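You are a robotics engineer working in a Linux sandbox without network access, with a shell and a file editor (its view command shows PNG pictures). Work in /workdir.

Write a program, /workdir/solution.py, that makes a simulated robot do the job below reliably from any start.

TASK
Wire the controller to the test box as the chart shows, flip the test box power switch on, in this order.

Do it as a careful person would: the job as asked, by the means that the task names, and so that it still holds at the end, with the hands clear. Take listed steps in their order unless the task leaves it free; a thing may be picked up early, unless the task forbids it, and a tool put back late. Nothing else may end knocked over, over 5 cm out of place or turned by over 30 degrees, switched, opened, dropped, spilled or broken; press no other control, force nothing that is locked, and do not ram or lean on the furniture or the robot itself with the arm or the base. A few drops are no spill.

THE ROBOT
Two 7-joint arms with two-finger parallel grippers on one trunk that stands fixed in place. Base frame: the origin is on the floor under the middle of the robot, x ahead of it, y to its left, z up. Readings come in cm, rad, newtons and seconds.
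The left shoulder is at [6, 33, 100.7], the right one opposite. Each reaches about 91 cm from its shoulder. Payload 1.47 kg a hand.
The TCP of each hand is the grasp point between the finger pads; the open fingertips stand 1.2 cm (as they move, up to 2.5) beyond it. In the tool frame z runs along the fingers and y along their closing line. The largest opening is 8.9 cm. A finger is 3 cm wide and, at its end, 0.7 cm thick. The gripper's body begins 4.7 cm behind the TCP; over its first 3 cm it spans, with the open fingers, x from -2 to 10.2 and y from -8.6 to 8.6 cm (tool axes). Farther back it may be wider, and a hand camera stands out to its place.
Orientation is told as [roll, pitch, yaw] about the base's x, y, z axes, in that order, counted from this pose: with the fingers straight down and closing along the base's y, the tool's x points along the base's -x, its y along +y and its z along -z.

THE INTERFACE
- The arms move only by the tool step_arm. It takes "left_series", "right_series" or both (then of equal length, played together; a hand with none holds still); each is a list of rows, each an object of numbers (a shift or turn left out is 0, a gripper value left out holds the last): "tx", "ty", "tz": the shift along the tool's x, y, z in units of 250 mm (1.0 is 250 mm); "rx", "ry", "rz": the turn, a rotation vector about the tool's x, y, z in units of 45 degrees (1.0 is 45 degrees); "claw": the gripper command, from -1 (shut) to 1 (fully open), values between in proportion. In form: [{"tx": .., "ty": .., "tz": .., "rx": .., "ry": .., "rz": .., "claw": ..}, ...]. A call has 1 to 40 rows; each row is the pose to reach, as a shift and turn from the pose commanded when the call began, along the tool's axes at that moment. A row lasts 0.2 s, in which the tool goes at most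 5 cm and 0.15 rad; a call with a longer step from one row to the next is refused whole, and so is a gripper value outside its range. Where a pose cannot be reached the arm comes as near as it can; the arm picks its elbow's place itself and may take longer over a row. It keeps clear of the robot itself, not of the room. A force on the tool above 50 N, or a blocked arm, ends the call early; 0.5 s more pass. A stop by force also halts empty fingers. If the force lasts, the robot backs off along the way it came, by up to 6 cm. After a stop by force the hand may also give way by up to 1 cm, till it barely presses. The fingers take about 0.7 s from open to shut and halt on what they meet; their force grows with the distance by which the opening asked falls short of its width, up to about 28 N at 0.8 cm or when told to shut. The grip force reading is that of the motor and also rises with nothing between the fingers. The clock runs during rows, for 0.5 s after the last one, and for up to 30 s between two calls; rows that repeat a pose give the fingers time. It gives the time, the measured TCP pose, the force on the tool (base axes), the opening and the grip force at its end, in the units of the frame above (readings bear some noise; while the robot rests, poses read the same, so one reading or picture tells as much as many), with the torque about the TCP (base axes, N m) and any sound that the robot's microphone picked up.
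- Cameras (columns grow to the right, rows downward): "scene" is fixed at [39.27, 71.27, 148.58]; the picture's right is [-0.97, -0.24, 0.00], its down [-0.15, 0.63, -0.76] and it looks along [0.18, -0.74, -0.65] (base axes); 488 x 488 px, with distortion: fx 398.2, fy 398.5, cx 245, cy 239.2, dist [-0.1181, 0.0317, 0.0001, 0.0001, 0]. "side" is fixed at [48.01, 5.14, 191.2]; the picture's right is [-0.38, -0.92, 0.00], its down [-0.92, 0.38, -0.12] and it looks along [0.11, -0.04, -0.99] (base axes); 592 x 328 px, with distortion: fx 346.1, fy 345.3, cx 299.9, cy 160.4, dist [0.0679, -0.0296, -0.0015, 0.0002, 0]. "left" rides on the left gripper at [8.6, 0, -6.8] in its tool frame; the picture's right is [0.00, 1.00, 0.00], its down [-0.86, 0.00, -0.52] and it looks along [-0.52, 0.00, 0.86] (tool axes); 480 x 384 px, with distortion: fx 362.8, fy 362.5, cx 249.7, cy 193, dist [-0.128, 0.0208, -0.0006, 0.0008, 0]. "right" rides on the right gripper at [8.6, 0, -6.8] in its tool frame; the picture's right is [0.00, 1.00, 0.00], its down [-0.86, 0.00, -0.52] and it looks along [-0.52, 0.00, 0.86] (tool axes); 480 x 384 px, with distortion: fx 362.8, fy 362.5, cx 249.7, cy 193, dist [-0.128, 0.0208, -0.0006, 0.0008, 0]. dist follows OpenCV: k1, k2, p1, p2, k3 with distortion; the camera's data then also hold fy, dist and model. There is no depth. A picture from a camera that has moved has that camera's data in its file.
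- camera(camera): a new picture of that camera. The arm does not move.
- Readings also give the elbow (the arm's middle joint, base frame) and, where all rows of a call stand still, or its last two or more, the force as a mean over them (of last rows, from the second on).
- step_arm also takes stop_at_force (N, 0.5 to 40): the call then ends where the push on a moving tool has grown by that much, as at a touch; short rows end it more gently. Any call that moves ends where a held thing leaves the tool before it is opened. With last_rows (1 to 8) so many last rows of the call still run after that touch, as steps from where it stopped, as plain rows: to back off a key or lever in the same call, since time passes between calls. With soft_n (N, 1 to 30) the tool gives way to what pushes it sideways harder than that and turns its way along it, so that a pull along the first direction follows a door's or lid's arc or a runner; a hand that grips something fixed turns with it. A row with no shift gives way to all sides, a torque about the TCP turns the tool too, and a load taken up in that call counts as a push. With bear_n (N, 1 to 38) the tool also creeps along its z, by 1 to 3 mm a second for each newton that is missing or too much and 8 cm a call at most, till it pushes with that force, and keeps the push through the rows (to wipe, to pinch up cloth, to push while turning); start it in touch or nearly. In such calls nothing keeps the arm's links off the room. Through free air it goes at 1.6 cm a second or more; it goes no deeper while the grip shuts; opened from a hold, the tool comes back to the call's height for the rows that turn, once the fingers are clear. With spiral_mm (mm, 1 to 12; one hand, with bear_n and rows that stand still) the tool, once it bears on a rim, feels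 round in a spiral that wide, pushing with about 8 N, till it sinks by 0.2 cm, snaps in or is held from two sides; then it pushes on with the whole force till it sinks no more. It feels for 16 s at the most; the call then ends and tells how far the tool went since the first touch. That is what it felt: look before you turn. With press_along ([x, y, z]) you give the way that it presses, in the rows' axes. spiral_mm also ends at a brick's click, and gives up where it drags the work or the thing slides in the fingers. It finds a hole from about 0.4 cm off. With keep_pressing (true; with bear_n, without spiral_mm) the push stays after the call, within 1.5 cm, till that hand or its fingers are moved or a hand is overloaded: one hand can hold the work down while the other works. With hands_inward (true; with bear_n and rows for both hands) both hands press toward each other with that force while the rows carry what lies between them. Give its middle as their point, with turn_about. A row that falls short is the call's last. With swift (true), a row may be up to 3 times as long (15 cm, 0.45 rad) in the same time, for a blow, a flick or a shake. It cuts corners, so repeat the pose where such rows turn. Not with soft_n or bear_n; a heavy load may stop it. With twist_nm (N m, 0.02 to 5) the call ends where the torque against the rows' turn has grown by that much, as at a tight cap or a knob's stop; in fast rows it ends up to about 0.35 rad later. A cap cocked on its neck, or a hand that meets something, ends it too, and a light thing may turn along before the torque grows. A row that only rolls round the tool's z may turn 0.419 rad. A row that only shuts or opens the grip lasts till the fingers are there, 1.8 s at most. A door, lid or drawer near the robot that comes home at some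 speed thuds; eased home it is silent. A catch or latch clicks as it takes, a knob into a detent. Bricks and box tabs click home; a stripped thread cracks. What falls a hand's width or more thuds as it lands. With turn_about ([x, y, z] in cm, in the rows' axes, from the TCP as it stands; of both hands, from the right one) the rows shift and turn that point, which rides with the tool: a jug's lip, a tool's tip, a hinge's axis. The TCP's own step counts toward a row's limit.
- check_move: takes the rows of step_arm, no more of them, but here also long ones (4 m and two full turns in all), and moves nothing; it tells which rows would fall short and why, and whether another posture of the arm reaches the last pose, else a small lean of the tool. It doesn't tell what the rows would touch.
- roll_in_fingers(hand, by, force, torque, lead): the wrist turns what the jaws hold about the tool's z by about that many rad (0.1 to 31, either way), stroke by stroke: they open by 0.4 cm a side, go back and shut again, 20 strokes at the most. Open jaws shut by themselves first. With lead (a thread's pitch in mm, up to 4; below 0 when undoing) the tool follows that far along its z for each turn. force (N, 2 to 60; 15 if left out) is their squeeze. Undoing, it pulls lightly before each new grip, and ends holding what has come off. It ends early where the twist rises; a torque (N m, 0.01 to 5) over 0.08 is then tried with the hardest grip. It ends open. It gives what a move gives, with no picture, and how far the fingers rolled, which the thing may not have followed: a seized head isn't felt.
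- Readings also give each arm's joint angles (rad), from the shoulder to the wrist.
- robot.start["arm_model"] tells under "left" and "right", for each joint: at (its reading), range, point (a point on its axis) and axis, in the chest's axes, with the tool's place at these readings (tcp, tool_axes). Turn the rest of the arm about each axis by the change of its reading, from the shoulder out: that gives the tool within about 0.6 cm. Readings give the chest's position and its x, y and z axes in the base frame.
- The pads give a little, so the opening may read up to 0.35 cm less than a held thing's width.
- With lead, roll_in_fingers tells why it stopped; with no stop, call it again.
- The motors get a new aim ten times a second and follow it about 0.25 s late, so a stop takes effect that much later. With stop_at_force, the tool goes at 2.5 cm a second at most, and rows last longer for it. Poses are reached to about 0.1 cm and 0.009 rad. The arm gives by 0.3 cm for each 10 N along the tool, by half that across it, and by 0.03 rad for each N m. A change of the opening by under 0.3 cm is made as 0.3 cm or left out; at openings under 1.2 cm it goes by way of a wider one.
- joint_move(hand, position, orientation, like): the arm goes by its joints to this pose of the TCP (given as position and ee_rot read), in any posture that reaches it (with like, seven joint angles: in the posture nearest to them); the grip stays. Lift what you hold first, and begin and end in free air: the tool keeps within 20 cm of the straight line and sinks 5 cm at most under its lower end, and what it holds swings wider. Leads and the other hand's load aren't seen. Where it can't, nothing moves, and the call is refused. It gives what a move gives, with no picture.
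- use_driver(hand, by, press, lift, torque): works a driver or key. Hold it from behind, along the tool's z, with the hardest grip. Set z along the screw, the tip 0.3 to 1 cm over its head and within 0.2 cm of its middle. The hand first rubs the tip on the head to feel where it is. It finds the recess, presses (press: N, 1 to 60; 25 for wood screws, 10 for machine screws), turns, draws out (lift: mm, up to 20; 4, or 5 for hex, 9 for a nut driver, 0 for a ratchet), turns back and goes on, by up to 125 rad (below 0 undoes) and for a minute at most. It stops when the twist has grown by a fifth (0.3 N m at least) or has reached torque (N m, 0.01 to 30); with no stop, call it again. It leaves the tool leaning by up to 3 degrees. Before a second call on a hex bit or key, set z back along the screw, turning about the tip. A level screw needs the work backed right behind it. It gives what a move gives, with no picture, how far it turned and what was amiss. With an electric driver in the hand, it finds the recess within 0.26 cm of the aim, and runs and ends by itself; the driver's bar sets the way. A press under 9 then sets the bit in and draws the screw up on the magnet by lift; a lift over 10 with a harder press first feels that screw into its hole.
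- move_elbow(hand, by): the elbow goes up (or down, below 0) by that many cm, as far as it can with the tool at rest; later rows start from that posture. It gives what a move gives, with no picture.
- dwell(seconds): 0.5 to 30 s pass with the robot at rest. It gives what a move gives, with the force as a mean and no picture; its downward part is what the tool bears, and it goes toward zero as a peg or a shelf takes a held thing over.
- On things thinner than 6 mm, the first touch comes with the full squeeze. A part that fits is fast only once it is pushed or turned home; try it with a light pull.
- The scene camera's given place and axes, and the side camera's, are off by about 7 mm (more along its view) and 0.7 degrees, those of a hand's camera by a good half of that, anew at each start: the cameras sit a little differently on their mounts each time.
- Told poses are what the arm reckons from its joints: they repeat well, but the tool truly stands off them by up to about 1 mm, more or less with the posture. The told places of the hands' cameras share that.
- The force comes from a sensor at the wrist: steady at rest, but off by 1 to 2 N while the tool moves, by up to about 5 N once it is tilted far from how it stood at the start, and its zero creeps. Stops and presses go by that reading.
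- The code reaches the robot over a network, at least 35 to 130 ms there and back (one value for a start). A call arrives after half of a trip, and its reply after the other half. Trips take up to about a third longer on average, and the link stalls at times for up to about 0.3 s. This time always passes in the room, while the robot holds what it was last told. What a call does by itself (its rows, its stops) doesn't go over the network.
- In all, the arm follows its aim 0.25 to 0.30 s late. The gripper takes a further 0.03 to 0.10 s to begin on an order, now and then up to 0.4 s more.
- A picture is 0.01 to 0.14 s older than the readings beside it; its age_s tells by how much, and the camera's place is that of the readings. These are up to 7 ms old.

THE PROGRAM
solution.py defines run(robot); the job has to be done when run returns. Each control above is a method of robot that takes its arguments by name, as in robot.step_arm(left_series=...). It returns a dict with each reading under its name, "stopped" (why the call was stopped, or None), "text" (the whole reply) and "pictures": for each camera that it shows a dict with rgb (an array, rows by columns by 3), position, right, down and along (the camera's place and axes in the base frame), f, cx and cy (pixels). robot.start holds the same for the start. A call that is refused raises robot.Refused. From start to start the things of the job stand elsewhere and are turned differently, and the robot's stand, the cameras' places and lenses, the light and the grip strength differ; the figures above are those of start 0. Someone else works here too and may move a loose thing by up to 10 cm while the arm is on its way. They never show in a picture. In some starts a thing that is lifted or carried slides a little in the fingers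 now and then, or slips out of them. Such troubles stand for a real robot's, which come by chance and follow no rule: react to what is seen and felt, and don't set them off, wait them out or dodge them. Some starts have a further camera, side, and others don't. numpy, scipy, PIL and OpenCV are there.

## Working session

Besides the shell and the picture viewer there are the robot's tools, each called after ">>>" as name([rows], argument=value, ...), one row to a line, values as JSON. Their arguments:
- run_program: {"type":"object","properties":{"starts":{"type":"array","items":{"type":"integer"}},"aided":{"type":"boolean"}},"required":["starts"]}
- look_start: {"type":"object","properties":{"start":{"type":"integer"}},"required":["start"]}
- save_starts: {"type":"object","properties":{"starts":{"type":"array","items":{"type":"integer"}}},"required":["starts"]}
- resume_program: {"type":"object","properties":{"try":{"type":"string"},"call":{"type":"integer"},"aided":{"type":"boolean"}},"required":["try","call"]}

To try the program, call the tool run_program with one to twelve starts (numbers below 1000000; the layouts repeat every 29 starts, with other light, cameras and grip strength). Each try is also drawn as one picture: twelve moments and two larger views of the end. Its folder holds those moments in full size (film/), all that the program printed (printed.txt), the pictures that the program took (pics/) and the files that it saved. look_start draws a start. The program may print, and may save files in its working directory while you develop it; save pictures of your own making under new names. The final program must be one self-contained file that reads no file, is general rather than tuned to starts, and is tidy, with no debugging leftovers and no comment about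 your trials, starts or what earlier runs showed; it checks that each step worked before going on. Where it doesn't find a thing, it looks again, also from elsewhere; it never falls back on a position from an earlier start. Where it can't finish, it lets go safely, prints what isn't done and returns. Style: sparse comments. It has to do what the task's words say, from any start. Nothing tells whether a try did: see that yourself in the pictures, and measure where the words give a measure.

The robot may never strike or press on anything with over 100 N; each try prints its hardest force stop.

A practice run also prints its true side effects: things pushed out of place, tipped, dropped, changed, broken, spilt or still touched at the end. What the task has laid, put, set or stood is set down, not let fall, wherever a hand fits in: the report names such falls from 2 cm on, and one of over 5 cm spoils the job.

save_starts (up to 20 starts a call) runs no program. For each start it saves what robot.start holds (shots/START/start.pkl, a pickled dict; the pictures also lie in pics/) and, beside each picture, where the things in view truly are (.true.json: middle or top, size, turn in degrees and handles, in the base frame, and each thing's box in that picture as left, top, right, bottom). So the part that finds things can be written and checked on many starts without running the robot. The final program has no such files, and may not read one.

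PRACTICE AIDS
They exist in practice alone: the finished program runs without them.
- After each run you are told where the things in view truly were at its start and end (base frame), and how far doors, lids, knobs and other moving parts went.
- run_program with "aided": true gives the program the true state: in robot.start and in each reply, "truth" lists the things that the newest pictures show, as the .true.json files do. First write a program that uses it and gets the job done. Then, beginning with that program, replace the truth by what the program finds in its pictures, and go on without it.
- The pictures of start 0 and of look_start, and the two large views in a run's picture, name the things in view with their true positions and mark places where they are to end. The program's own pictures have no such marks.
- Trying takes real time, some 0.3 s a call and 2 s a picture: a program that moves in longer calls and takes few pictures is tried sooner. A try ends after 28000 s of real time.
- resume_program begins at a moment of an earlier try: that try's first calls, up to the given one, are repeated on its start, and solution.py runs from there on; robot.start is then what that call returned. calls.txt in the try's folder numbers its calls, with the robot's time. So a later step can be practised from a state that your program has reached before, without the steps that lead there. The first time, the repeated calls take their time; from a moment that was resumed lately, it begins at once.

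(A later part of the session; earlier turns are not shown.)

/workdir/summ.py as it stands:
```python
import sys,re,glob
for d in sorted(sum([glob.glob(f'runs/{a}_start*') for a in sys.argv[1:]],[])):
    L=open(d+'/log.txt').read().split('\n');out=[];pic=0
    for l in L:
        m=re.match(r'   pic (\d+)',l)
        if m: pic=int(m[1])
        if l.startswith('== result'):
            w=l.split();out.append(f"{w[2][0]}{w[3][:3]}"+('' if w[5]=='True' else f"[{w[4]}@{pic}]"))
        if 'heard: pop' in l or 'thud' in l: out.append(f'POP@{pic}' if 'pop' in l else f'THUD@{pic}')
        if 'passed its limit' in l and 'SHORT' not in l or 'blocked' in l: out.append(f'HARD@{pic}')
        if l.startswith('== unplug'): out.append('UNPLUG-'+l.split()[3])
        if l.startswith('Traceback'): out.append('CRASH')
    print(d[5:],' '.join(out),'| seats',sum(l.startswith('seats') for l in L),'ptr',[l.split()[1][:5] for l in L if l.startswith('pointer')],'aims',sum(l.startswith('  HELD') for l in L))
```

>>> run_program(starts=[60,44,46,47,49,50,51,52,53,56,57,83], aided=true)

```text
start 60: the program ran to its end; ended at 575 s after 297 calls; force stops 0; side effects: none; picture: runs/017_start60/film.png
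truly, at the start (base frame, cm): blue lead middle [39.6, -17.7, 74.3]; blue plug middle [39.4, 13.4, 74.6], turned -180.0 degrees; blue plug middle [39.8, -48.8, 74.6], turned -180.0 degrees; red lead middle [43.0, -8.9, 74.3]; red plug middle [42.6, 22.2, 74.6], turned -179.0 degrees; red plug middle [43.5, -40.0, 74.6], turned -179.0 degrees; yellow lead middle [46.3, -16.1, 74.3]; yellow plug middle [47.6, 15.0, 74.6], turned 178.0 degrees; yellow plug middle [45.0, -47.2, 74.6], turned 178.0 degrees; black lead middle [56.3, 3.8, 74.3]; black plug middle [61.4, 34.5, 74.6], turned 171.0 degrees; black plug middle [51.2, -26.9, 74.6], turned 171.0 degrees; green lead middle [58.9, -7.2, 74.3]; green plug middle [61.2, 23.8, 74.6], turned 176.0 degrees; green plug middle [56.5, -38.2, 74.6], turned 176.0 degrees; test box power switch middle [66.5, -21.0, 84.2], turned to 0.0 degrees (shut 0.0, open 90.0)
truly, at the end (base frame, cm): blue lead middle [44.1, -13.8, 75.9]; blue plug middle [59.8, -3.4, 78.5], turned 90.0 degrees; blue plug middle [59.8, -25.0, 78.5], turned -90.0 degrees; red lead middle [48.3, -9.5, 76.2]; red plug middle [59.8, 13.4, 78.5], turned 90.0 degrees; red plug middle [59.8, -29.2, 78.5], turned -90.0 degrees; yellow lead middle [45.5, -9.2, 75.7]; yellow plug middle [59.8, 5.0, 78.5], turned 90.0 degrees; yellow plug middle [59.8, -16.6, 78.5], turned -90.0 degrees; black lead middle [47.8, -11.7, 75.7]; black plug middle [59.8, 9.2, 78.5], turned 90.0 degrees; black plug middle [59.8, -33.4, 78.5], turned -90.0 degrees; green lead middle [48.2, -12.1, 75.9]; green plug middle [59.8, 0.8, 78.5], turned 90.0 degrees; green plug middle [59.8, -20.8, 78.5], turned -90.0 degrees; test box power switch middle [66.5, -21.0, 84.2], turned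 to 90.0 degrees (shut 0.0, open 90.0)
truly, parts that move: test box power switch turns from 0 (shut) to 90 (open) degrees: 0 at the start, 0 to 90 on the way, 90 at the end

start 44: the program ran to its end; ended at 740 s after 350 calls; force stops 0; side effects: none; picture: runs/017_start44/film.png
truly, at the start (base frame, cm): blue lead middle [47.2, -7.3, 74.3]; blue plug middle [44.8, 23.6, 74.6], turned -176.0 degrees; blue plug middle [49.7, -38.3, 74.6], turned -175.0 degrees; red lead middle [46.6, 12.1, 74.8]; red plug middle [48.6, 42.5, 74.6], turned 17.0 degrees; red plug middle [49.8, -17.9, 74.6], turned -10.0 degrees; yellow lead middle [46.3, 3.0, 74.7]; yellow plug middle [46.7, 33.3, 74.6], turned -2.0 degrees; yellow plug middle [50.6, -27.0, 74.6], turned 0.0 degrees; black lead middle [58.8, 11.2, 74.3]; black plug middle [59.6, 42.3, 74.6], turned 179.0 degrees; black plug middle [58.0, -19.9, 74.6], turned 179.0 degrees; green lead middle [64.3, 4.4, 74.3]; green plug middle [67.1, 35.4, 74.6], turned 172.0 degrees; green plug middle [61.9, -26.7, 74.6], turned 176.0 degrees; test box power switch middle [71.5, -11.0, 84.2], turned to 0.0 degrees (shut 0.0, open 90.0)
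truly, at the end (base frame, cm): blue lead middle [49.9, -1.1, 75.7]; blue plug middle [64.8, 6.6, 78.5], turned 90.0 degrees; blue plug middle [64.8, -15.0, 78.5], turned -90.0 degrees; red lead middle [53.4, 3.4, 76.0]; red plug middle [64.8, 23.4, 78.5], turned -90.0 degrees; red plug middle [64.8, -19.2, 78.5], turned 90.0 degrees; yellow lead middle [49.2, 2.8, 76.0]; yellow plug middle [64.8, 15.0, 78.5], turned -90.0 degrees; yellow plug middle [64.8, -6.6, 78.5], turned 90.0 degrees; black lead middle [53.2, -1.5, 75.6]; black plug middle [64.8, 19.2, 78.5], turned 90.0 degrees; black plug middle [64.8, -23.4, 78.5], turned -90.0 degrees; green lead middle [58.4, -4.2, 77.8]; green plug middle [64.8, 10.8, 78.5], turned 90.0 degrees; green plug middle [64.4, -10.9, 78.5], turned 91.0 degrees; test box power switch middle [71.5, -11.0, 84.2], turned to 90.0 degrees (shut 0.0, open 90.0)
truly, parts that move: test box power switch turns from 0 (shut) to 90 (open) degrees: 0 at the start, 0 to 90 on the way, 90 at the end

start 46: the program ran to its end; ended at 621 s after 320 calls; force stops 0; side effects: none; picture: runs/017_start46/film.png
truly, at the start (base frame, cm): blue lead middle [51.7, 4.9, 74.3]; blue plug middle [48.6, 35.9, 74.6], turned -176.0 degrees; blue plug middle [54.7, -26.0, 74.6], turned -174.0 degrees; red lead middle [48.4, -2.6, 74.3]; red plug middle [53.0, 28.0, 74.7], turned 159.0 degrees; red plug middle [46.6, -33.6, 74.6], turned 176.0 degrees; yellow lead middle [55.5, -14.2, 74.3]; yellow plug middle [54.1, 16.8, 74.6], turned -177.0 degrees; yellow plug middle [56.7, -45.1, 74.6], turned -178.0 degrees; black lead middle [56.0, -4.6, 74.5]; black plug middle [56.3, 26.0, 74.6], turned 179.0 degrees; black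 plug middle [48.8, -34.0, 74.6], turned 154.0 degrees; green lead middle [62.4, -16.0, 74.3]; green plug middle [62.2, 15.1, 74.6], turned -180.0 degrees; green plug middle [62.6, -47.1, 74.6], turned -180.0 degrees; test box power switch middle [71.5, -16.0, 84.2], turned to 0.0 degrees (shut 0.0, open 90.0)
truly, at the end (base frame, cm): blue lead middle [53.8, -2.1, 75.8]; blue plug middle [64.8, 1.6, 78.5], turned 90.0 degrees; blue plug middle [64.8, -20.0, 78.5], turned -90.0 degrees; red lead middle [52.9, -3.5, 75.8]; red plug middle [64.8, 18.4, 78.5], turned 90.0 degrees; red plug middle [64.8, -24.2, 78.5], turned -90.0 degrees; yellow lead middle [58.7, -8.6, 75.6]; yellow plug middle [64.8, 10.0, 78.5], turned -90.0 degrees; yellow plug middle [64.8, -11.6, 78.5], turned -90.0 degrees; black lead middle [54.9, -5.9, 75.7]; black plug middle [64.8, 14.2, 78.5], turned 90.0 degrees; black plug middle [64.8, -28.4, 78.5], turned -90.0 degrees; green lead middle [51.2, -9.8, 75.7]; green plug middle [64.8, 5.8, 78.5], turned 90.0 degrees; green plug middle [64.8, -15.8, 78.5], turned -90.0 degrees; test box power switch middle [71.5, -16.0, 84.2], turned to 90.0 degrees (shut 0.0, open 90.0)
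truly, parts that move: test box power switch turns from 0 (shut) to 90 (open) degrees: 0 at the start, 0 to 90 on the way, 90 at the end

start 47: the program ran to its end; ended at 610 s after 305 calls; force stops 0; side effects: none; picture: runs/017_start47/film.png
truly, at the start (base frame, cm): blue lead middle [47.5, 5.7, 74.4]; blue plug middle [50.0, 36.8, 74.6], turned 178.0 degrees; blue plug middle [46.6, -25.3, 74.6], turned 178.0 degrees; red lead middle [52.9, -12.2, 74.3]; red plug middle [51.3, 18.7, 74.6], turned 176.0 degrees; red plug middle [56.5, -43.1, 74.6], turned -173.0 degrees; yellow lead middle [48.5, -4.0, 74.3]; yellow plug middle [45.4, 26.4, 74.6], turned 169.0 degrees; yellow plug middle [52.6, -34.7, 74.6], turned -173.0 degrees; black lead middle [57.0, 0.0, 74.3]; black plug middle [55.4, 31.0, 74.6], turned -177.0 degrees; black plug middle [58.6, -31.1, 74.6], turned -177.0 degrees; green lead middle [64.2, -2.5, 74.3]; green plug middle [65.0, 28.6, 74.6], turned 179.0 degrees; green plug middle [63.4, -33.6, 74.6], turned 179.0 degrees; test box power switch middle [71.5, -16.0, 84.2], turned to 0.0 degrees (shut 0.0, open 90.0)
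truly, at the end (base frame, cm): blue lead middle [49.5, -9.8, 75.9]; blue plug middle [64.8, 1.6, 78.5], turned 90.0 degrees; blue plug middle [64.8, -20.0, 78.5], turned -90.0 degrees; red lead middle [53.3, -4.1, 75.9]; red plug middle [64.8, 18.4, 78.5], turned 90.0 degrees; red plug middle [64.8, -24.2, 78.5], turned -90.0 degrees; yellow lead middle [50.6, -4.1, 75.8]; yellow plug middle [64.8, 10.0, 78.5], turned 90.0 degrees; yellow plug middle [64.8, -11.6, 78.5], turned -90.0 degrees; black lead middle [53.2, -6.7, 75.6]; black plug middle [64.8, 14.2, 78.5], turned 90.0 degrees; black plug middle [64.8, -28.4, 78.5], turned -90.0 degrees; green lead middle [50.0, -7.3, 75.9]; green plug middle [64.8, 5.8, 78.5], turned 90.0 degrees; green plug middle [64.8, -15.8, 78.5], turned -90.0 degrees; test box power switch middle [71.5, -16.0, 84.2], turned to 90.0 degrees (shut 0.0, open 90.0)
truly, parts that move: test box power switch turns from 0 (shut) to 90 (open) degrees: 0 at the start, 0 to 90 on the way, 90 at the end

start 49: the program ran to its end; ended at 538 s after 265 calls; force stops 0; side effects: none; picture: runs/017_start49/film.png
truly, at the start (base frame, cm): blue lead middle [41.1, 11.3, 74.5]; blue plug middle [46.1, 40.5, 74.6], turned -169.0 degrees; blue plug middle [38.1, -18.9, 74.6], turned 168.0 degrees; red lead middle [43.0, 8.1, 74.3]; red plug middle [42.8, 39.1, 74.6], turned 175.0 degrees; red plug middle [43.4, -23.0, 74.6], turned -179.0 degrees; yellow lead middle [46.8, -9.3, 74.3]; yellow plug middle [45.5, 21.8, 74.6], turned -178.0 degrees; yellow plug middle [48.1, -40.3, 74.6], turned -178.0 degrees; black lead middle [49.6, 2.8, 74.3]; black plug middle [49.1, 33.9, 74.6], turned -179.0 degrees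; black plug middle [50.1, -28.3, 74.6], turned -179.0 degrees; green lead middle [55.1, 2.0, 74.3]; green plug middle [53.7, 33.0, 74.6], turned -177.0 degrees; green plug middle [56.5, -29.1, 74.6], turned -177.0 degrees; test box power switch middle [66.5, -11.0, 84.2], turned to 0.0 degrees (shut 0.0, open 90.0)
truly, at the end (base frame, cm): blue lead middle [44.4, -1.9, 75.8]; blue plug middle [59.8, 6.6, 78.5], turned 90.0 degrees; blue plug middle [59.8, -15.0, 78.5], turned -90.0 degrees; red lead middle [47.7, 2.7, 75.8]; red plug middle [59.8, 23.4, 78.5], turned 90.0 degrees; red plug middle [59.8, -19.2, 78.5], turned -90.0 degrees; yellow lead middle [44.7, 3.5, 75.8]; yellow plug middle [59.8, 15.0, 78.5], turned 90.0 degrees; yellow plug middle [59.8, -6.6, 78.5], turned -90.0 degrees; black lead middle [48.3, -0.4, 75.7]; black plug middle [59.8, 19.2, 78.5], turned 90.0 degrees; black plug middle [59.8, -23.4, 78.5], turned -90.0 degrees; green lead middle [45.8, 1.7, 75.6]; green plug middle [59.8, 10.8, 78.5], turned 90.0 degrees; green plug middle [59.8, -10.8, 78.5], turned -90.0 degrees; test box power switch middle [66.5, -11.0, 84.2], turned to 90.0 degrees (shut 0.0, open 90.0)
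truly, parts that move: test box power switch turns from 0 (shut) to 90 (open) degrees: 0 at the start, 0 to 90 on the way, 90 at the end

start 50: the program ran to its end; ended at 580 s after 282 calls; force stops 0; side effects: none; picture: runs/017_start50/film.png
truly, at the start (base frame, cm): blue lead middle [39.2, 4.4, 74.3]; blue plug middle [38.0, 35.5, 74.6], turned -178.0 degrees; blue plug middle [40.3, -26.7, 74.6], turned -178.0 degrees; red lead middle [45.5, 13.6, 74.5]; red plug middle [47.6, 44.4, 74.6], turned 177.0 degrees; red plug middle [42.7, -17.1, 74.7], turned 166.0 degrees; yellow lead middle [44.4, 3.1, 74.3]; yellow plug middle [45.7, 33.9, 74.7], turned 174.0 degrees; yellow plug middle [43.9, -27.8, 74.6], turned 179.0 degrees; black lead middle [54.1, 17.8, 74.3]; black plug middle [58.7, 48.5, 74.6], turned 172.0 degrees; black plug middle [49.5, -13.0, 74.6], turned 172.0 degrees; green lead middle [59.0, 1.7, 74.3]; green plug middle [58.3, 32.8, 74.6], turned -179.0 degrees; green plug middle [59.8, -29.4, 74.6], turned -179.0 degrees; test box power switch middle [66.5, -6.0, 84.2], turned to 0.0 degrees (shut 0.0, open 90.0)
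truly, at the end (base frame, cm): blue lead middle [44.2, 1.3, 75.7]; blue plug middle [59.8, 11.6, 78.5], turned 90.0 degrees; blue plug middle [59.8, -10.0, 78.5], turned -90.0 degrees; red lead middle [47.8, 7.8, 75.6]; red plug middle [59.8, 28.4, 78.5], turned 90.0 degrees; red plug middle [59.8, -14.2, 78.5], turned -90.0 degrees; yellow lead middle [44.9, 6.1, 75.7]; yellow plug middle [59.8, 20.0, 78.5], turned 90.0 degrees; yellow plug middle [59.8, -1.6, 78.5], turned -90.0 degrees; black lead middle [49.8, 5.1, 75.7]; black plug middle [59.8, 24.2, 78.5], turned 90.0 degrees; black plug middle [59.8, -18.4, 78.5], turned -90.0 degrees; green lead middle [49.0, 3.6, 75.8]; green plug middle [59.8, 15.8, 78.5], turned 90.0 degrees; green plug middle [59.8, -5.8, 78.5], turned -89.0 degrees; test box power switch middle [66.5, -6.0, 84.2], turned to 90.0 degrees (shut 0.0, open 90.0)
truly, parts that move: test box power switch turns from 0 (shut) to 90 (open) degrees: 0 at the start, 0 to 90 on the way, 90 at the end

start 51: the program ran to its end; ended at 558 s after 279 calls; force stops 0; side effects: none; picture: runs/017_start51/film.png
truly, at the start (base frame, cm): blue lead middle [50.2, 12.1, 74.3]; blue plug middle [49.6, 43.2, 74.6], turned -179.0 degrees; blue plug middle [50.9, -19.0, 74.6], turned -179.0 degrees; red lead middle [56.4, 11.5, 74.3]; red plug middle [57.1, 41.7, 74.6], turned 178.0 degrees; red plug middle [54.4, -17.7, 74.6], turned -159.0 degrees; yellow lead middle [56.0, -4.2, 74.3]; yellow plug middle [55.8, 26.9, 74.6], turned -180.0 degrees; yellow plug middle [56.3, -35.2, 74.6], turned -180.0 degrees; black lead middle [60.9, 11.3, 74.3]; black plug middle [61.8, 42.4, 74.6], turned 178.0 degrees; black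 plug middle [59.9, -19.8, 74.6], turned 178.0 degrees; green lead middle [67.8, 12.1, 74.3]; green plug middle [68.6, 43.2, 74.6], turned 179.0 degrees; green plug middle [67.0, -18.9, 74.6], turned 179.0 degrees; test box power switch middle [76.5, -6.0, 84.2], turned to 0.0 degrees (shut 0.0, open 90.0)
truly, at the end (base frame, cm): blue lead middle [54.7, 3.3, 75.7]; blue plug middle [69.8, 11.6, 78.5], turned 90.0 degrees; blue plug middle [69.8, -10.0, 78.5], turned -90.0 degrees; red lead middle [58.2, 8.1, 75.6]; red plug middle [69.8, 28.4, 78.5], turned 90.0 degrees; red plug middle [69.8, -14.2, 78.5], turned -90.0 degrees; yellow lead middle [57.5, 5.7, 75.9]; yellow plug middle [69.8, 20.0, 78.5], turned 90.0 degrees; yellow plug middle [69.8, -1.6, 78.5], turned -90.0 degrees; black lead middle [58.8, 4.9, 75.7]; black plug middle [69.8, 24.2, 78.5], turned 90.0 degrees; black plug middle [69.8, -18.4, 78.5], turned -90.0 degrees; green lead middle [56.0, 7.7, 75.6]; green plug middle [69.8, 15.8, 78.5], turned 90.0 degrees; green plug middle [69.8, -5.8, 78.5], turned -90.0 degrees; test box power switch middle [76.5, -6.0, 84.2], turned to 90.0 degrees (shut 0.0, open 90.0)
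truly, parts that move: test box power switch turns from 0 (shut) to 90 (open) degrees: 0 at the start, 0 to 90 on the way, 90 at the end

start 52: the program ran to its end; ended at 519 s after 265 calls; force stops 0; side effects: none; picture: runs/017_start52/film.png
truly, at the start (base frame, cm): blue lead middle [40.8, -2.5, 74.3]; blue plug middle [42.0, 28.6, 74.6], turned 178.0 degrees; blue plug middle [39.5, -33.6, 74.6], turned 178.0 degrees; red lead middle [43.9, 18.9, 74.3]; red plug middle [42.2, 49.9, 74.6], turned -177.0 degrees; red plug middle [45.5, -12.2, 74.6], turned -177.0 degrees; yellow lead middle [53.7, -3.7, 74.3]; yellow plug middle [48.8, 26.7, 74.6], turned -170.0 degrees; yellow plug middle [59.4, -34.2, 74.6], turned -171.0 degrees; black lead middle [52.6, 16.3, 74.3]; black plug middle [47.5, 46.9, 74.6], turned -171.0 degrees; black plug middle [57.9, -14.2, 74.6], turned -172.0 degrees; green lead middle [53.2, 4.6, 74.3]; green plug middle [54.6, 35.6, 74.6], turned -179.0 degrees; green plug middle [52.5, -26.5, 74.6], turned 179.0 degrees; test box power switch middle [66.5, -6.0, 84.2], turned to 0.0 degrees (shut 0.0, open 90.0)
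truly, at the end (base frame, cm): blue lead middle [44.2, 1.3, 75.8]; blue plug middle [59.8, 11.6, 78.5], turned 90.0 degrees; blue plug middle [59.8, -10.0, 78.5], turned -90.0 degrees; red lead middle [47.8, 7.2, 75.7]; red plug middle [59.8, 28.4, 78.5], turned 90.0 degrees; red plug middle [59.8, -14.2, 78.5], turned -90.0 degrees; yellow lead middle [51.5, 5.6, 76.2]; yellow plug middle [59.8, 20.0, 78.5], turned 90.0 degrees; yellow plug middle [59.8, -1.6, 78.5], turned -90.0 degrees; black lead middle [49.5, 4.7, 75.6]; black plug middle [59.8, 24.2, 78.5], turned 90.0 degrees; black plug middle [59.8, -18.4, 78.5], turned -90.0 degrees; green lead middle [54.7, 5.3, 75.7]; green plug middle [59.8, 15.8, 78.5], turned 90.0 degrees; green plug middle [59.8, -5.8, 78.5], turned 90.0 degrees; test box power switch middle [66.5, -6.0, 84.2], turned to 90.0 degrees (shut 0.0, open 90.0)
truly, parts that move: test box power switch turns from 0 (shut) to 90 (open) degrees: 0 at the start, 0 to 90 on the way, 90 at the end

start 53: the program ran to its end; ended at 545 s after 265 calls; force stops 0; side effects: none; picture: runs/017_start53/film.png
truly, at the start (base frame, cm): blue lead middle [47.5, -17.0, 74.3]; blue plug middle [45.5, 14.0, 74.6], turned -176.0 degrees; blue plug middle [49.7, -48.1, 74.6], turned -176.0 degrees; red lead middle [39.8, -5.7, 74.3]; red plug middle [37.9, 25.3, 74.6], turned -177.0 degrees; red plug middle [41.6, -36.7, 74.6], turned -177.0 degrees; yellow lead middle [57.2, 2.1, 74.3]; yellow plug middle [56.9, 33.2, 74.6], turned -179.0 degrees; yellow plug middle [57.4, -29.0, 74.6], turned -179.0 degrees; black lead middle [48.1, 3.0, 74.3]; black plug middle [46.5, 34.0, 74.6], turned -177.0 degrees; black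 plug middle [49.0, -28.1, 74.7], turned 178.0 degrees; green lead middle [51.9, -5.4, 74.3]; green plug middle [53.9, 25.6, 74.6], turned 176.0 degrees; green plug middle [49.8, -36.4, 74.6], turned 175.0 degrees; test box power switch middle [66.5, -16.0, 84.2], turned to 0.0 degrees (shut 0.0, open 90.0)
truly, at the end (base frame, cm): blue lead middle [45.4, -8.9, 75.6]; blue plug middle [59.8, 1.6, 78.5], turned 90.0 degrees; blue plug middle [59.8, -20.0, 78.5], turned -90.0 degrees; red lead middle [47.5, -2.7, 76.2]; red plug middle [59.8, 18.4, 78.5], turned 90.0 degrees; red plug middle [59.8, -24.2, 78.5], turned -90.0 degrees; yellow lead middle [52.8, -0.5, 75.8]; yellow plug middle [59.8, 10.0, 78.5], turned 90.0 degrees; yellow plug middle [59.8, -11.6, 78.5], turned -89.0 degrees; black lead middle [47.8, -6.5, 75.7]; black plug middle [59.8, 14.2, 78.5], turned 90.0 degrees; black plug middle [59.8, -28.4, 78.5], turned -90.0 degrees; green lead middle [50.6, -8.3, 75.9]; green plug middle [59.8, 5.8, 78.5], turned 90.0 degrees; green plug middle [59.8, -15.8, 78.5], turned -90.0 degrees; test box power switch middle [66.5, -16.0, 84.2], turned to 90.0 degrees (shut 0.0, open 90.0)
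truly, parts that move: test box power switch turns from 0 (shut) to 90 (open) degrees: 0 at the start, 0 to 90 on the way, 90 at the end

start 56: the program ran to its end; ended at 517 s after 243 calls; force stops 0; side effects: none; picture: runs/017_start56/film.png
truly, at the start (base frame, cm): blue lead middle [42.7, 1.9, 74.3]; blue plug middle [43.1, 33.0, 74.6], turned 179.0 degrees; blue plug middle [42.4, -29.2, 74.6], turned 179.0 degrees; red lead middle [54.5, 15.7, 74.3]; red plug middle [59.8, 46.3, 74.6], turned 170.0 degrees; red plug middle [49.4, -14.8, 74.6], turned 179.0 degrees; yellow lead middle [51.5, -2.0, 74.3]; yellow plug middle [50.8, 28.6, 74.6], turned 179.0 degrees; yellow plug middle [52.7, -32.7, 74.6], turned -179.0 degrees; black lead middle [61.2, -11.3, 74.3]; black plug middle [56.7, 19.5, 74.6], turned -172.0 degrees; black plug middle [65.5, -42.1, 74.6], turned -172.0 degrees; green lead middle [61.1, 2.2, 74.6]; green plug middle [60.7, 32.7, 74.6], turned -161.0 degrees; green plug middle [59.4, -27.9, 74.6], turned 59.0 degrees; test box power switch middle [71.5, -11.0, 84.2], turned to 0.0 degrees (shut 0.0, open 90.0)
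truly, at the end (base frame, cm): blue lead middle [49.2, -3.2, 75.8]; blue plug middle [64.8, 6.6, 78.5], turned 90.0 degrees; blue plug middle [64.8, -15.0, 78.5], turned -90.0 degrees; red lead middle [53.0, 3.5, 76.0]; red plug middle [64.8, 23.4, 78.5], turned 90.0 degrees; red plug middle [64.8, -19.2, 78.5], turned -90.0 degrees; yellow lead middle [52.1, 2.5, 75.7]; yellow plug middle [64.8, 15.0, 78.5], turned 90.0 degrees; yellow plug middle [64.8, -6.6, 78.5], turned -90.0 degrees; black lead middle [55.5, -4.3, 75.6]; black plug middle [64.8, 19.2, 78.5], turned 90.0 degrees; black plug middle [64.8, -23.4, 78.5], turned -90.0 degrees; green lead middle [58.0, 1.4, 76.1]; green plug middle [64.8, 10.8, 78.5], turned 89.0 degrees; green plug middle [64.8, -10.8, 78.5], turned -90.0 degrees; test box power switch middle [71.5, -11.0, 84.2], turned to 90.0 degrees (shut 0.0, open 90.0)
truly, parts that move: test box power switch turns from 0 (shut) to 90 (open) degrees: 0 at the start, 0 to 90 on the way, 90 at the end

start 57: the program ran to its end; ended at 563 s after 281 calls; force stops 0; side effects: none; picture: runs/017_start57/film.png
truly, at the start (base frame, cm): blue lead middle [43.8, -3.9, 74.3]; blue plug middle [43.2, 27.2, 74.6], turned -179.0 degrees; blue plug middle [44.3, -35.0, 74.6], turned -179.0 degrees; red lead middle [53.4, 13.0, 74.3]; red plug middle [57.6, 43.5, 74.6], turned 172.0 degrees; red plug middle [50.5, -17.1, 74.6], turned -169.0 degrees; yellow lead middle [64.2, -2.2, 74.3]; yellow plug middle [63.3, 28.9, 74.6], turned -178.0 degrees; yellow plug middle [65.1, -33.3, 74.6], turned -178.0 degrees; black lead middle [52.8, 5.6, 74.3]; black plug middle [50.6, 36.6, 74.6], turned -176.0 degrees;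 black plug middle [55.0, -25.4, 74.6], turned -176.0 degrees; green lead middle [56.2, -3.0, 74.3]; green plug middle [54.3, 28.0, 74.7], turned -174.0 degrees; green plug middle [57.8, -34.0, 74.6], turned -177.0 degrees; test box power switch middle [71.5, -11.0, 84.2], turned to 0.0 degrees (shut 0.0, open 90.0)
truly, at the end (base frame, cm): blue lead middle [49.8, -0.9, 76.1]; blue plug middle [64.8, 6.6, 78.5], turned 90.0 degrees; blue plug middle [64.7, -15.0, 78.5], turned -90.0 degrees; red lead middle [53.9, 4.1, 75.8]; red plug middle [64.8, 23.4, 78.5], turned 90.0 degrees; red plug middle [64.8, -19.2, 78.5], turned -90.0 degrees; yellow lead middle [52.5, 4.2, 76.2]; yellow plug middle [64.8, 15.0, 78.5], turned 90.0 degrees; yellow plug middle [64.8, -6.6, 78.5], turned -90.0 degrees; black lead middle [55.1, -1.3, 76.0]; black plug middle [64.8, 19.2, 78.5], turned 90.0 degrees; black plug middle [64.8, -23.4, 78.5], turned -90.0 degrees; green lead middle [59.0, -2.1, 76.3]; green plug middle [64.8, 10.8, 78.5], turned 90.0 degrees; green plug middle [64.8, -10.8, 78.5], turned -90.0 degrees; test box power switch middle [71.5, -11.0, 84.2], turned to 90.0 degrees (shut 0.0, open 90.0)
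truly, parts that move: test box power switch turns from 0 (shut) to 90 (open) degrees: 0 at the start, 0 to 90 on the way, 90 at the end

start 83: the program ran to its end; ended at 583 s after 283 calls; force stops 0; side effects: none; picture: runs/017_start83/film.png
truly, at the start (base frame, cm): blue lead middle [49.5, 14.3, 74.3]; blue plug middle [49.4, 45.4, 74.6], turned -180.0 degrees; blue plug middle [49.7, -16.8, 74.6], turned -180.0 degrees; red lead middle [65.1, -0.3, 74.3]; red plug middle [61.2, 30.2, 74.7], turned -159.0 degrees; red plug middle [64.2, -31.3, 74.6], turned 177.0 degrees; yellow lead middle [55.2, 19.8, 74.3]; yellow plug middle [52.7, 50.8, 74.6], turned -175.0 degrees; yellow plug middle [57.8, -11.2, 74.6], turned -175.0 degrees; black lead middle [67.9, 19.0, 74.3]; black plug middle [68.2, 50.1, 74.6], turned 179.0 degrees; black plug middle [67.5, -12.1, 74.6], turned 179.0 degrees; green lead middle [63.6, 10.6, 74.3]; green plug middle [64.8, 41.7, 74.6], turned 178.0 degrees; green plug middle [62.4, -20.5, 74.6], turned 178.0 degrees; test box power switch middle [76.5, -1.0, 84.2], turned to 0.0 degrees (shut 0.0, open 90.0)
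truly, at the end (base frame, cm): blue lead middle [54.2, 7.1, 75.8]; blue plug middle [69.8, 16.6, 78.5], turned 90.0 degrees; blue plug middle [69.8, -5.0, 78.5], turned -90.0 degrees; red lead middle [57.8, 12.5, 75.7]; red plug middle [69.8, 33.4, 78.5], turned 90.0 degrees; red plug middle [69.8, -9.2, 78.5], turned -90.0 degrees; yellow lead middle [54.2, 14.8, 75.8]; yellow plug middle [69.8, 25.0, 78.5], turned 90.0 degrees; yellow plug middle [69.8, 3.4, 78.5], turned -90.0 degrees; black lead middle [58.8, 9.8, 75.9]; black plug middle [69.8, 29.2, 78.5], turned 90.0 degrees; black plug middle [69.8, -13.4, 78.5], turned -90.0 degrees; green lead middle [60.4, 9.8, 75.8]; green plug middle [69.8, 20.8, 78.5], turned 90.0 degrees; green plug middle [69.8, -0.8, 78.5], turned -90.0 degrees; test box power switch middle [76.5, -1.0, 84.2], turned to 90.0 degrees (shut 0.0, open 90.0)
truly, parts that move: test box power switch turns from 0 (shut) to 90 (open) degrees: 0 at the start, 0 to 90 on the way, 90 at the end
```

```bash
cd /workdir && python3 summ.py 017; grep -c "JOINT_MOVE" runs/017*/log.txt | tr '\n' ' '; grep -n "out of reach" runs/017*/log.txt | cut -c1-200; grep -n "seats\|== " runs/017_start44/log.txt
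```

```text
017_start44 lgre[shift-pinch@18] rgre[shift-pinch@22] lgre rbla lyel[plug@36] ryel lblu rred lbla rblu lyel[shift-pinch@65] rgre[plug@76] lred rgre lyel | seats 2 ptr ['44.36', '-45.3'] aims 13
017_start46 lgre[shift-pinch@18] rgre[shift-pinch@22] lblu[plug@25] ryel lyel rgre lbla[shift-pinch@44] rblu lgre rbla lred rred lbla lblu | seats 2 ptr ['45.38', '-44.4'] aims 10
017_start47 lgre[shift-pinch@18] rgre[shift-pinch@22] lblu ryel lyel rblu lred rred lbla[shift-pinch@56] rgre lgre rbla lbla | seats 2 ptr ['44.6', '-43.4'] aims 10
017_start49 lblu rgre[shift-pinch@23] lgre ryel lyel rblu lbla rred lred rbla rgre | seats 2 ptr ['45.0', '-45.3'] aims 10
017_start50 lgre[shift-pinch@18] rgre[shift-pinch@22] lblu ryel lbla rbla lyel rblu lgre rred lred rgre | seats 2 ptr ['44.75', '-45.0'] aims 10
017_start51 lblu rgre[shift-pinch@23] lgre[shift-pinch@27] ryel lyel rblu lbla rred lred rbla lgre rgre | seats 2 ptr ['45.55', '-46.0'] aims 10
017_start52 lgre rbla[shift-pinch@23] lyel ryel lblu rgre lbla rred lred rblu rbla | seats 2 ptr ['46.0', '-44.4'] aims 10
017_start53 lgre ryel[shift-pinch@23] lblu rblu lyel rgre lbla ryel lred rbla rred | seats 2 ptr ['44.36', '-45.0'] aims 10
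017_start56 lblu ryel lgre rred lbla rgre lyel rblu lred rbla | seats 2 ptr ['43.27', '-45.5'] aims 10
017_start57 lyel[shift-pinch@18] ryel[shift-pinch@22] lblu rred lbla rgre lgre rblu lyel rbla lred ryel | seats 2 ptr ['46.0', '-44.3'] aims 10
017_start60 lgre[shift-pinch@18] rbla[shift-plug@22] lblu rgre[shift-pinch@31] lyel ryel lbla rblu lred rred lgre rgre rbla | seats 2 ptr ['45.27', '-45.8'] aims 10
017_start83 lred rbla[shift-pinch@23] lblu ryel lgre rblu lyel rbla lbla rgre[shift-pinch@62] rred rgre | seats 2 ptr ['44.0', '-42.5'] aims 10
runs/017_start44/log.txt:9 runs/017_start46/log.txt:8 runs/017_start47/log.txt:7 runs/017_start49/log.txt:8 runs/017_start50/log.txt:9 runs/017_start51/log.txt:6 runs/017_start52/log.txt:8 runs/017_start53/log.txt:7 runs/017_start56/log.txt:6 runs/017_start57/log.txt:9 runs/017_start60/log.txt:8 runs/017_start83/log.txt:4 45:== chosen left green ['green']
66:== result left green shift-pinch False
75:== chosen right green ['black', 'green']
94:== result right green shift-pinch False
103:== chosen left green []
124:== result left green plug True
133:== chosen right black ['black']
154:== result right black plug True
162:== chosen left yellow []
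182:== result left yellow plug False
190:== chosen right yellow []
211:== result right yellow plug True
219:== chosen left blue []
239:== result left blue plug True
246:== chosen right red []
266:== result right red plug True
273:== chosen left black []
294:== result left black plug True
300:== chosen right blue []
321:== result right blue plug True
327:== chosen left yellow []
345:== result left yellow shift-pinch False
350:== chosen right green []
395:== result right green plug False
401:== chosen left red []
421:== result left red plug True
426:== chosen right green []
448:== result right green plug True
454:== chosen left yellow []
475:== result left yellow plug True
482:seats left [0.98 0.  ] [ 0.94 -0.1 ] [0.89 0.1 ] [0.94 0.1 ] [0.96 0.1 ]
486:seats right [0.95 0.  ] [ 0.98 -0.2 ] [0.94 0.  ] [0.71 0.3 ] [0.93 0.1 ]
```

```bash
cd /workdir && sed -n '350,448p' runs/017_start44/log.txt | sed 's/ q \[[^]]*\]//' | cut -c1-230; cat sh.py
```

```text
== chosen right green []
      r 478.6 [ 53.98 -27.66  99.57] [-123.1    1.9    0.1] [-1.4, -0.8, 0.0] 8.88
   JOINT_MOVE right [0.02 0.06 0.02] [-0.04  0.04 -0.03] [-1.197, 0.7, 1.684, 1.852, -0.714, 1.461, -0.349]
      r 481.8 [ 53.87 -26.94  84.15] [-123.2    2.1   -0.2] [-1.0, -0.1, -0.2] 2.28
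   pic 67 pick
  PLUG hover plug right green [ 53.35 -27.7 ] -121 0.77 err [-0.03 -0.1  -0.44] (75.0, 72)
grip plug [ 53.68 -27.16  76.71] [-121.35    2.      0.  ] 2.3 0.0
      r 483.2 [ 53.67 -27.2   81.67] [-121.5    2.1   -0.1] [-1.1, -0.6, -0.5] 2.28
      r 485.6 [ 53.64 -27.18  77.76] [-121.5    2.1   -0.1] [-0.6, -0.3, -0.1] 2.28
      r 487.7 [ 53.73 -27.19  76.7 ] [-121.5    2.1   -0.1] [-0.6, -0.1, 0.1] 2.23
      r 488.9 [ 53.74 -27.18  76.71] [-121.3    1.8    0.1] [-0.8, -0.3, -0.5] 1.32
   pic 68 pick
      r 499.2 [ 57.21 -10.8   82.59] [ 0.5  1.9 -0.1] [-1.3, -0.8, -0.4] 1.32
   pic 69 plug_in
  HELD green 0.1 was [-3.63  0.    2.26] 1.8 seen [-4.01  0.03  2.69] 11.8 err [ 0.65  0.04 -0.4 ] tilt -9.9 72
      r 502.4 [ 61.71 -10.77  80.64] [ 0.4  1.9 -0.1] [-1.0, -0.2, -0.3] 1.32
   pic 70 plug_in
  AIM tip [-0.56 -0.02  0.09] true centre [-3.5  0.   0.4] (-165.0, 72)
      r 512.0 [ 62.93 -10.79  80.92] [ 0.9  2.8 -0.3] [-2.1, -0.6, 0.2] 1.32 stopped in row 3 (right hand): it sank and bears again, or is held from two sides; the commanded pose is now t
      r 515.6 [ 64.21 -10.77  80.64] [ 1.2  0.9 -1. ] [-33.8, -10.6, 6.5] 1.27
   pic 71 plug_in
  AIM tip [ 1.9  -0.02  0.02] true centre [-2.3  0.   0.7] (-169.0, 73)
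      r 518.2 [ 62.03 -10.78  80.71] [ 1.   2.8 -0.3] [-0.7, -0.7, -0.2] 1.27
   SHORT [1.32 0.01 0.07] [-0.23  1.95  0.69] None
      r 521.1 [ 57.33 -10.79  82.64] [0.5 1.5 0. ] [-1.3, -0.4, -0.8] 1.27
   pic 72 plug_in
  HELD green 0.16 was [-3.63  0.    2.26] 1.8 seen [-2.93  0.04  2.97] 12.1 err [ 0.88  0.05 -0.95] tilt -10.6 74
      r 524.3 [ 61.79 -10.77  80.59] [0.  1.8 0.2] [-1.2, -0.2, -0.5] 1.27
   pic 73 plug_in
  AIM tip [-0.49 -0.03  0.03] true centre [-4.7  0.   0.6] (-175.0, 74)
      r 543.1 [ 64.21 -10.85  80.58] [-0.4  1.7  2.4] [-13.8, -3.5, 0.3] 1.27
      r 546.8 [ 64.48 -10.81  80.48] [-0.1  1.4  2.2] [-36.9, -13.2, 7.6] 1.27
   pic 74 plug_in
  AIM tip [ 2.19 -0.01 -0.1 ] true centre [-2.3  0.   0.5] (171.0, 77)
      r 549.4 [ 62.44 -10.87  80.66] [-0.6  2.2  2.5] [-0.9, -0.3, -0.4] 1.27
   SHORT [ 1.46 -0.04  0.18] [-0.46  0.86  0.23] None
      r 552.5 [ 57.24 -10.71  82.6 ] [ 0.   1.7 -0.1] [-1.0, -0.3, -0.3] 1.27
   pic 75 plug_in
  HELD green 0.32 was [-3.63  0.    2.26] 1.8 seen [-2.69  0.05  2.85] 9.3 err [ 0.84  0.12 -1.01] tilt -7.6 77
set down [ 51.   -22.24  76.93] [-90.03   1.76  -0.02]
      r 559.2 [ 50.91 -22.24  82.49] [-90.    1.6   0.1] [-0.8, -0.2, -0.2] 1.27
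      r 563.8 [ 50.95 -22.24  77.04] [-89.9   1.6   0.1] [-0.9, -0.2, 0.1] 1.27
   pic 76 set_down
      r 565.0 [ 50.95 -22.25  77.05] [-89.9   1.6   0.1] [-0.9, -0.4, 0.2] 2.16
      r 567.1 [ 50.67 -22.26  84.58] [-89.9   1.6   0.1] [-0.7, -0.3, -0.2] 2.16
== result right green plug False
      r 569.0 [ 54.06 -27.71  99.55] [-90.  -19.8  -0.2] [-1.2, 0.1, -0.5] 8.88
      l 570.0 [54.08 27.83 99.53] [ 89.8 -19.9   0. ] [0.5, 0.4, -0.2] 8.88
   pic 77 survey
  PLUG survey left red [52.69 28.15] 67 1.08 err [ 0.12  0.17 -0.07] (-23.0, 90)
  PLUG survey left yellow [55.87 26.37] 71 1.03 err [ 0.09  0.2  -0.07] (-19.0, 90)
== chosen left red []
      l 572.9 [54.09 27.81 99.51] [67.1  1.9  0.2] [0.2, 0.3, -0.3] 8.88
      l 574.9 [52.43 27.57 84.34] [67.1  2.1 -0.1] [0.3, 0.4, -0.3] 2.28
   pic 78 pick
  PLUG hover plug left red [52.68 28.18] 67 1.07 err [ 0.12  0.2  -0.07] (-23.0, 90)
grip plug [52.44 27.59 76.85] [67.31  2.    0.  ] 2.3 0.15
      l 576.2 [52.44 27.58 81.87] [67.1  2.1 -0.1] [0.4, 0.5, -0.3] 2.28
      l 578.7 [52.43 27.62 77.91] [67.5  2.  -0.1] [0.4, 0.5, -0.2] 2.28
      l 580.8 [52.46 27.61 76.84] [67.5  2.  -0.1] [0.2, 0.5, -0.2] 2.28
      l 582.0 [52.46 27.6  76.84] [67.5  2.  -0.1] [0.2, 0.5, -0.2] 1.27
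   pic 79 pick
      l 588.3 [57.42 23.55 82.68] [-0.1  1.9  0. ] [0.3, 0.4, -0.5] 1.32
   pic 80 plug_in
  HELD red 0.94 was [-3.59  0.    2.44] 2.0 seen [-3.52  0.14  2.48] 2.5 err [ 0.22  0.08 -0.15] tilt -0.6 90
      l 591.5 [61.9  23.35 80.66] [-0.1  2.2  0.2] [0.2, 0.4, -0.5] 1.27
   pic 81 plug_in
  AIM tip [-0.54 -0.05 -0.05] true centre [-3.3  0.   0. ] (-90.0, 90)
      l 595.8 [64.19 23.36 80.66] [-0.3  0.4  0.4] [-0.5, 0.3, -0.5] 1.32 heard: snap stopped in row 3 (left hand): it sank and bears again, or is held from two sides; the commanded pose is now th
      l 596.9 [64.2  23.37 80.66] [-0.3  0.5  0.4] [0.2, 0.3, -0.4] 2.21
      l 598.9 [63.91 23.34 88.16] [-0.3  0.5  0.4] [0.3, 0.4, -0.4] 2.21
== result left red plug True
      l 603.0 [54.07 27.87 99.5 ] [ 90.1 -20.   -0.2] [0.4, 0.6, -0.5] 8.88
      r 604.0 [ 54.04 -27.7   99.54] [-90.  -19.8  -0.2] [-1.5, 0.1, -0.5] 8.88
   pic 82 survey
  PLUG survey right green [ 50.63 -21.04] -59 1.07 err [ 0.01  0.06 -0.04] (31.0, 90)
== chosen right green []
      r 607.2 [ 54.03 -27.7   99.61] [-59.1   2.1  -0.2] [-0.9, -0.1, -0.5] 8.88
      r 609.3 [ 50.27 -20.45  84.13] [-59.1   2.    0. ] [-1.1, -0.1, -0.3] 2.28
   pic 83 pick
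  PLUG hover plug right green [ 50.64 -21.04] -59 0.82 err [ 0.02  0.06 -0.04] (31.0, 90)
grip plug [ 50.31 -20.49  76.71] [-59.3   2.    0. ] 2.3 1.2
      r 610.7 [ 50.25 -20.51  81.74] [-59.1   1.9   0.1] [-0.9, -0.3, -0.7] 2.28
      r 613.1 [ 50.3  -20.52  77.7 ] [-59.1   1.9   0.1] [-1.1, -0.2, 0.1] 2.28
      r 615.0 [ 50.39 -20.5   76.71] [-59.6   1.9   0.1] [-1.1, -0.2, -0.2] 2.28
      r 616.1 [ 50.39 -20.5   76.72] [-59.6   2.    0.1] [-1.0, -0.2, -0.1] 1.36
   pic 84 pick
      r 624.6 [ 57.35 -10.77  82.5 ] [0.1 2.  0. ] [-1.0, -0.3, -0.2] 1.36
   pic 85 plug_in
  HELD green 0.8 was [-3.56  0.    2.28] 2.0 seen [-3.58  0.01  2.27] 1.8 err [ 0.11  0.05 -0.15] tilt 0.2 90
      r 627.7 [ 61.8  -10.83  80.49] [0. 2. 0.] [-1.5, -0.3, -0.5] 1.36
   pic 86 plug_in
  AIM tip [-0.52 -0.09 -0.07] true centre [-3.3 -0.1 -0.1] (90.0, 90)
      r 637.0 [ 63.76 -10.76  80.59] [ 0.5  0.4 -0.6] [-3.1, -1.2, 0.8] 1.32 stopped in row 3 (right hand): it sank and bears again, or is held from two sides; the commanded pose is now t
      r 640.7 [ 64.23 -10.71  80.39] [ 0.5 -1.7 -1.4] [-38.6, -11.4, 9.6] 1.32 heard: snap
      r 642.6 [ 64.19 -10.76  80.41] [ 0.5 -2.1 -1.6] [-3.2, -1.1, -0.3] 2.16
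      r 644.6 [ 64.68 -11.13  86.97] [ 0.8 -1.1 -1.6] [-8.5, -3.0, -12.0] 2.11
   SHORT [ 0.75 -0.42 -0.92] [ 0.34  0.63 -0.23] None
== result right green plug True
import sys,pickle,cv2,numpy as np
def sheet(ims,cols,out,sc=1):
    ims=[cv2.resize(i,None,fx=sc,fy=sc,interpolation=cv2.INTER_CUBIC) for i in ims]
    H=max(i.shape[0] for i in ims);W=max(i.shape[1] for i in ims)
    ims=[np.pad(i,((0,H-i.shape[0]),(0,W-i.shape[1]),(0,0))) for i in ims]
    while len(ims)%cols: ims.append(ims[0]*0)
    cv2.imwrite(out,np.vstack([np.hstack(ims[k:k+cols]) for k in range(0,len(ims),cols)])[...,::-1])
if __name__=='__main__':
    cols=int(sys.argv[1]);sc=float(sys.argv[2])
    ims=[]
    for f in sys.argv[3:]:
        im=pickle.load(open(f,'rb'))['rgb'] if f.endswith('pkl') else cv2.imread(f)[...,::-1]
        if im.shape[:2]==(384,480): im=im[::-1,::-1]
        im=im.copy(); cv2.putText(im,f.split('/')[-1][:-4],(5,im.shape[0]-6),0,.5,(255,255,0),1); ims.append(im)
    sheet(ims,cols,'v/a.png',sc)
```

```bash
cd /workdir && R=runs/017_start44; ls $R | grep -E "x_0(6[6-9]|7[0-6]|8[2-9]|9)"; python3 sh.py 4 1 $R/x_066* $R/x_067* $R/x_068* $R/x_069* $R/x_070* $R/x_071* $R/x_076* $R/x_085* $R/x_086* $R/x_087* $R/x_093* $R/x_094*; sed -n '448,492p' $R/log.txt | sed 's/ q \[[^]]*\]//' | cut -c1-200
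```

```text
x_066_right_survey.pkl
x_067_right_pick.pkl
x_068_right_pick.pkl
x_069_right_plug_in.pkl
x_070_right_plug_in.pkl
x_071_right_plug_in.pkl
x_072_right_plug_in.pkl
x_073_right_plug_in.pkl
x_074_right_plug_in.pkl
x_075_right_plug_in.pkl
x_076_right_set_down.pkl
x_082_right_survey.pkl
x_083_right_pick.pkl
x_084_right_pick.pkl
x_085_right_plug_in.pkl
x_086_right_plug_in.pkl
x_087_left_survey.pkl
x_088_left_pick.pkl
x_089_left_pick.pkl
x_090_left_plug_in.pkl
x_091_left_plug_in.pkl
x_092_left_inspect.pkl
x_093_right_inspect.pkl
x_094_right_switch_on.pkl
x_095_right_switch_on.pkl
== result right green plug True
      r 648.7 [ 54.02 -27.62 100.08] [-89.7 -21.2   1.5] [-1.4, 0.3, -0.2] 8.88
   SHORT [-0.01  0.08  0.5 ] [ 0.33 -1.2   1.49] None
      l 649.8 [54.06 27.86 99.47] [ 90.  -20.   -0.2] [0.3, 0.4, -0.3] 8.88
   pic 87 survey
  PLUG survey left yellow [55.87 26.39] 70 1.03 err [ 0.08  0.22 -0.07] (-20.0, 90)
== chosen left yellow []
      l 652.4 [54.08 27.89 99.45] [70.5  2.  -0.1] [0.2, 0.7, -0.3] 8.88
   JOINT_MOVE left [ 0.03 -0.06 -0.  ] [ 0.08 -0.11 -0.19] [-1.227, 0.733, 1.724, 1.883, -0.763, 1.447, -1.241]
      l 655.5 [55.58 25.88 84.13] [70.5  1.9  0.1] [0.3, 0.7, -0.3] 2.28
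   pic 88 pick
  PLUG hover plug left yellow [55.83 26.4 ] 69 0.95 err [ 0.06  0.23 -0.07] (-20.0, 90)
grip plug [55.6  25.81 76.85] [69.08  2.    0.  ] 2.3 1.47
      l 656.8 [55.53 25.85 81.87] [69.2  2.3  0.3] [0.2, 0.5, -0.4] 2.28
      l 659.3 [55.52 25.89 77.85] [68.8  2.   0. ] [0.1, 0.5, -0.2] 2.28
      l 661.1 [55.59 25.86 76.85] [68.8  2.   0. ] [0.3, 0.5, -0.4] 2.28
      l 662.2 [55.58 25.86 76.85] [68.8  2.   0. ] [0.1, 0.4, -0.3] 1.27
   pic 89 pick
      l 670.2 [57.44 15.2  82.63] [0.3 1.8 0.2] [0.1, 0.4, -0.4] 1.32
   pic 90 plug_in
  HELD yellow 0.92 was [-3.56  0.    2.45] 2.0 seen [-3.47  0.12  2.49] 2.2 err [ 0.18  0.13 -0.13] tilt -0.4 90
      l 673.4 [61.95 15.01 80.7 ] [-0.1  2.2  0. ] [0.4, 0.3, -0.3] 1.27
   pic 91 plug_in
  AIM tip [-0.55 -0.02 -0.03] true centre [-3.4  0.   0. ] (-90.0, 90)
      l 678.1 [64.21 14.96 80.69] [-0.3  0.7  0.4] [-1.3, 0.6, -0.1] 1.32 heard: snap stopped in row 3 (left hand): it sank and bears again, or is held from two sides; the commanded pose is now th
      l 679.2 [64.21 14.97 80.69] [-0.3  0.7  0.4] [-0.1, 0.3, -0.4] 2.21
      l 681.2 [63.93 14.94 88.2 ] [-0.3  0.7  0.4] [0.3, 0.3, -0.3] 2.21
== result left yellow plug True
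      l 685.3 [54.05 27.86 99.51] [ 90.1 -20.   -0.2] [0.4, 0.3, -0.4] 8.88
      r 686.4 [ 54.08 -27.74  99.61] [-90.1 -19.8   0.2] [-1.1, 0.3, -0.1] 8.88
      l 687.4 [54.07 27.88 99.49] [ 90.1 -20.   -0.1] [0.4, 0.2, -0.3] 8.88
      r 688.5 [ 54.07 -27.73  99.61] [-90.1 -19.8   0.2] [-0.9, 0.2, -0.2] 8.88
      l 692.6 [61.43 15.15 92.41] [-0.3 -4.9  0.3] [0.2, 0.2, -0.3] 8.88
   pic 92 inspect
seats left [0.98 0.  ] [ 0.94 -0.1 ] [0.89 0.1 ] [0.94 0.1 ] [0.96 0.1 ]
      l 696.8 [54.04 27.87 99.54] [ 90.2 -20.    0.2] [0.5, 0.3, -0.4] 8.88
      r 700.9 [ 61.37 -14.87  92.44] [ 0.2 -5.1 -0.1] [-1.2, -0.3, -0.3] 8.88
   pic 93 inspect
seats right [0.95 0.  ] [ 0.98 -0.2 ] [0.94 0.  ] [0.71 0.3 ] [0.93 0.1 ]
      r 705.1 [ 54.04 -27.7   99.53] [-89.9 -19.8  -0.2] [-1.1, 0.0, -0.7] 8.88
      r 708.0 [ 59.45 -10.9   95.39] [-134.7   -0.    -0.2] [-1.2, -0.4, -0.6] 2.59
      r 710.5 [ 71.49 -10.88  92.48] [-134.7   -0.    -0.2] [-0.8, -0.1, -0.4] 2.59
   pic 94 switch_on
pointer 44.36363636363637 0.0
      r 711.7 [ 71.44 -10.82  89.41] [-135.2    0.1   -0.2] [-1.0, -0.1, -0.6] 2.59
```

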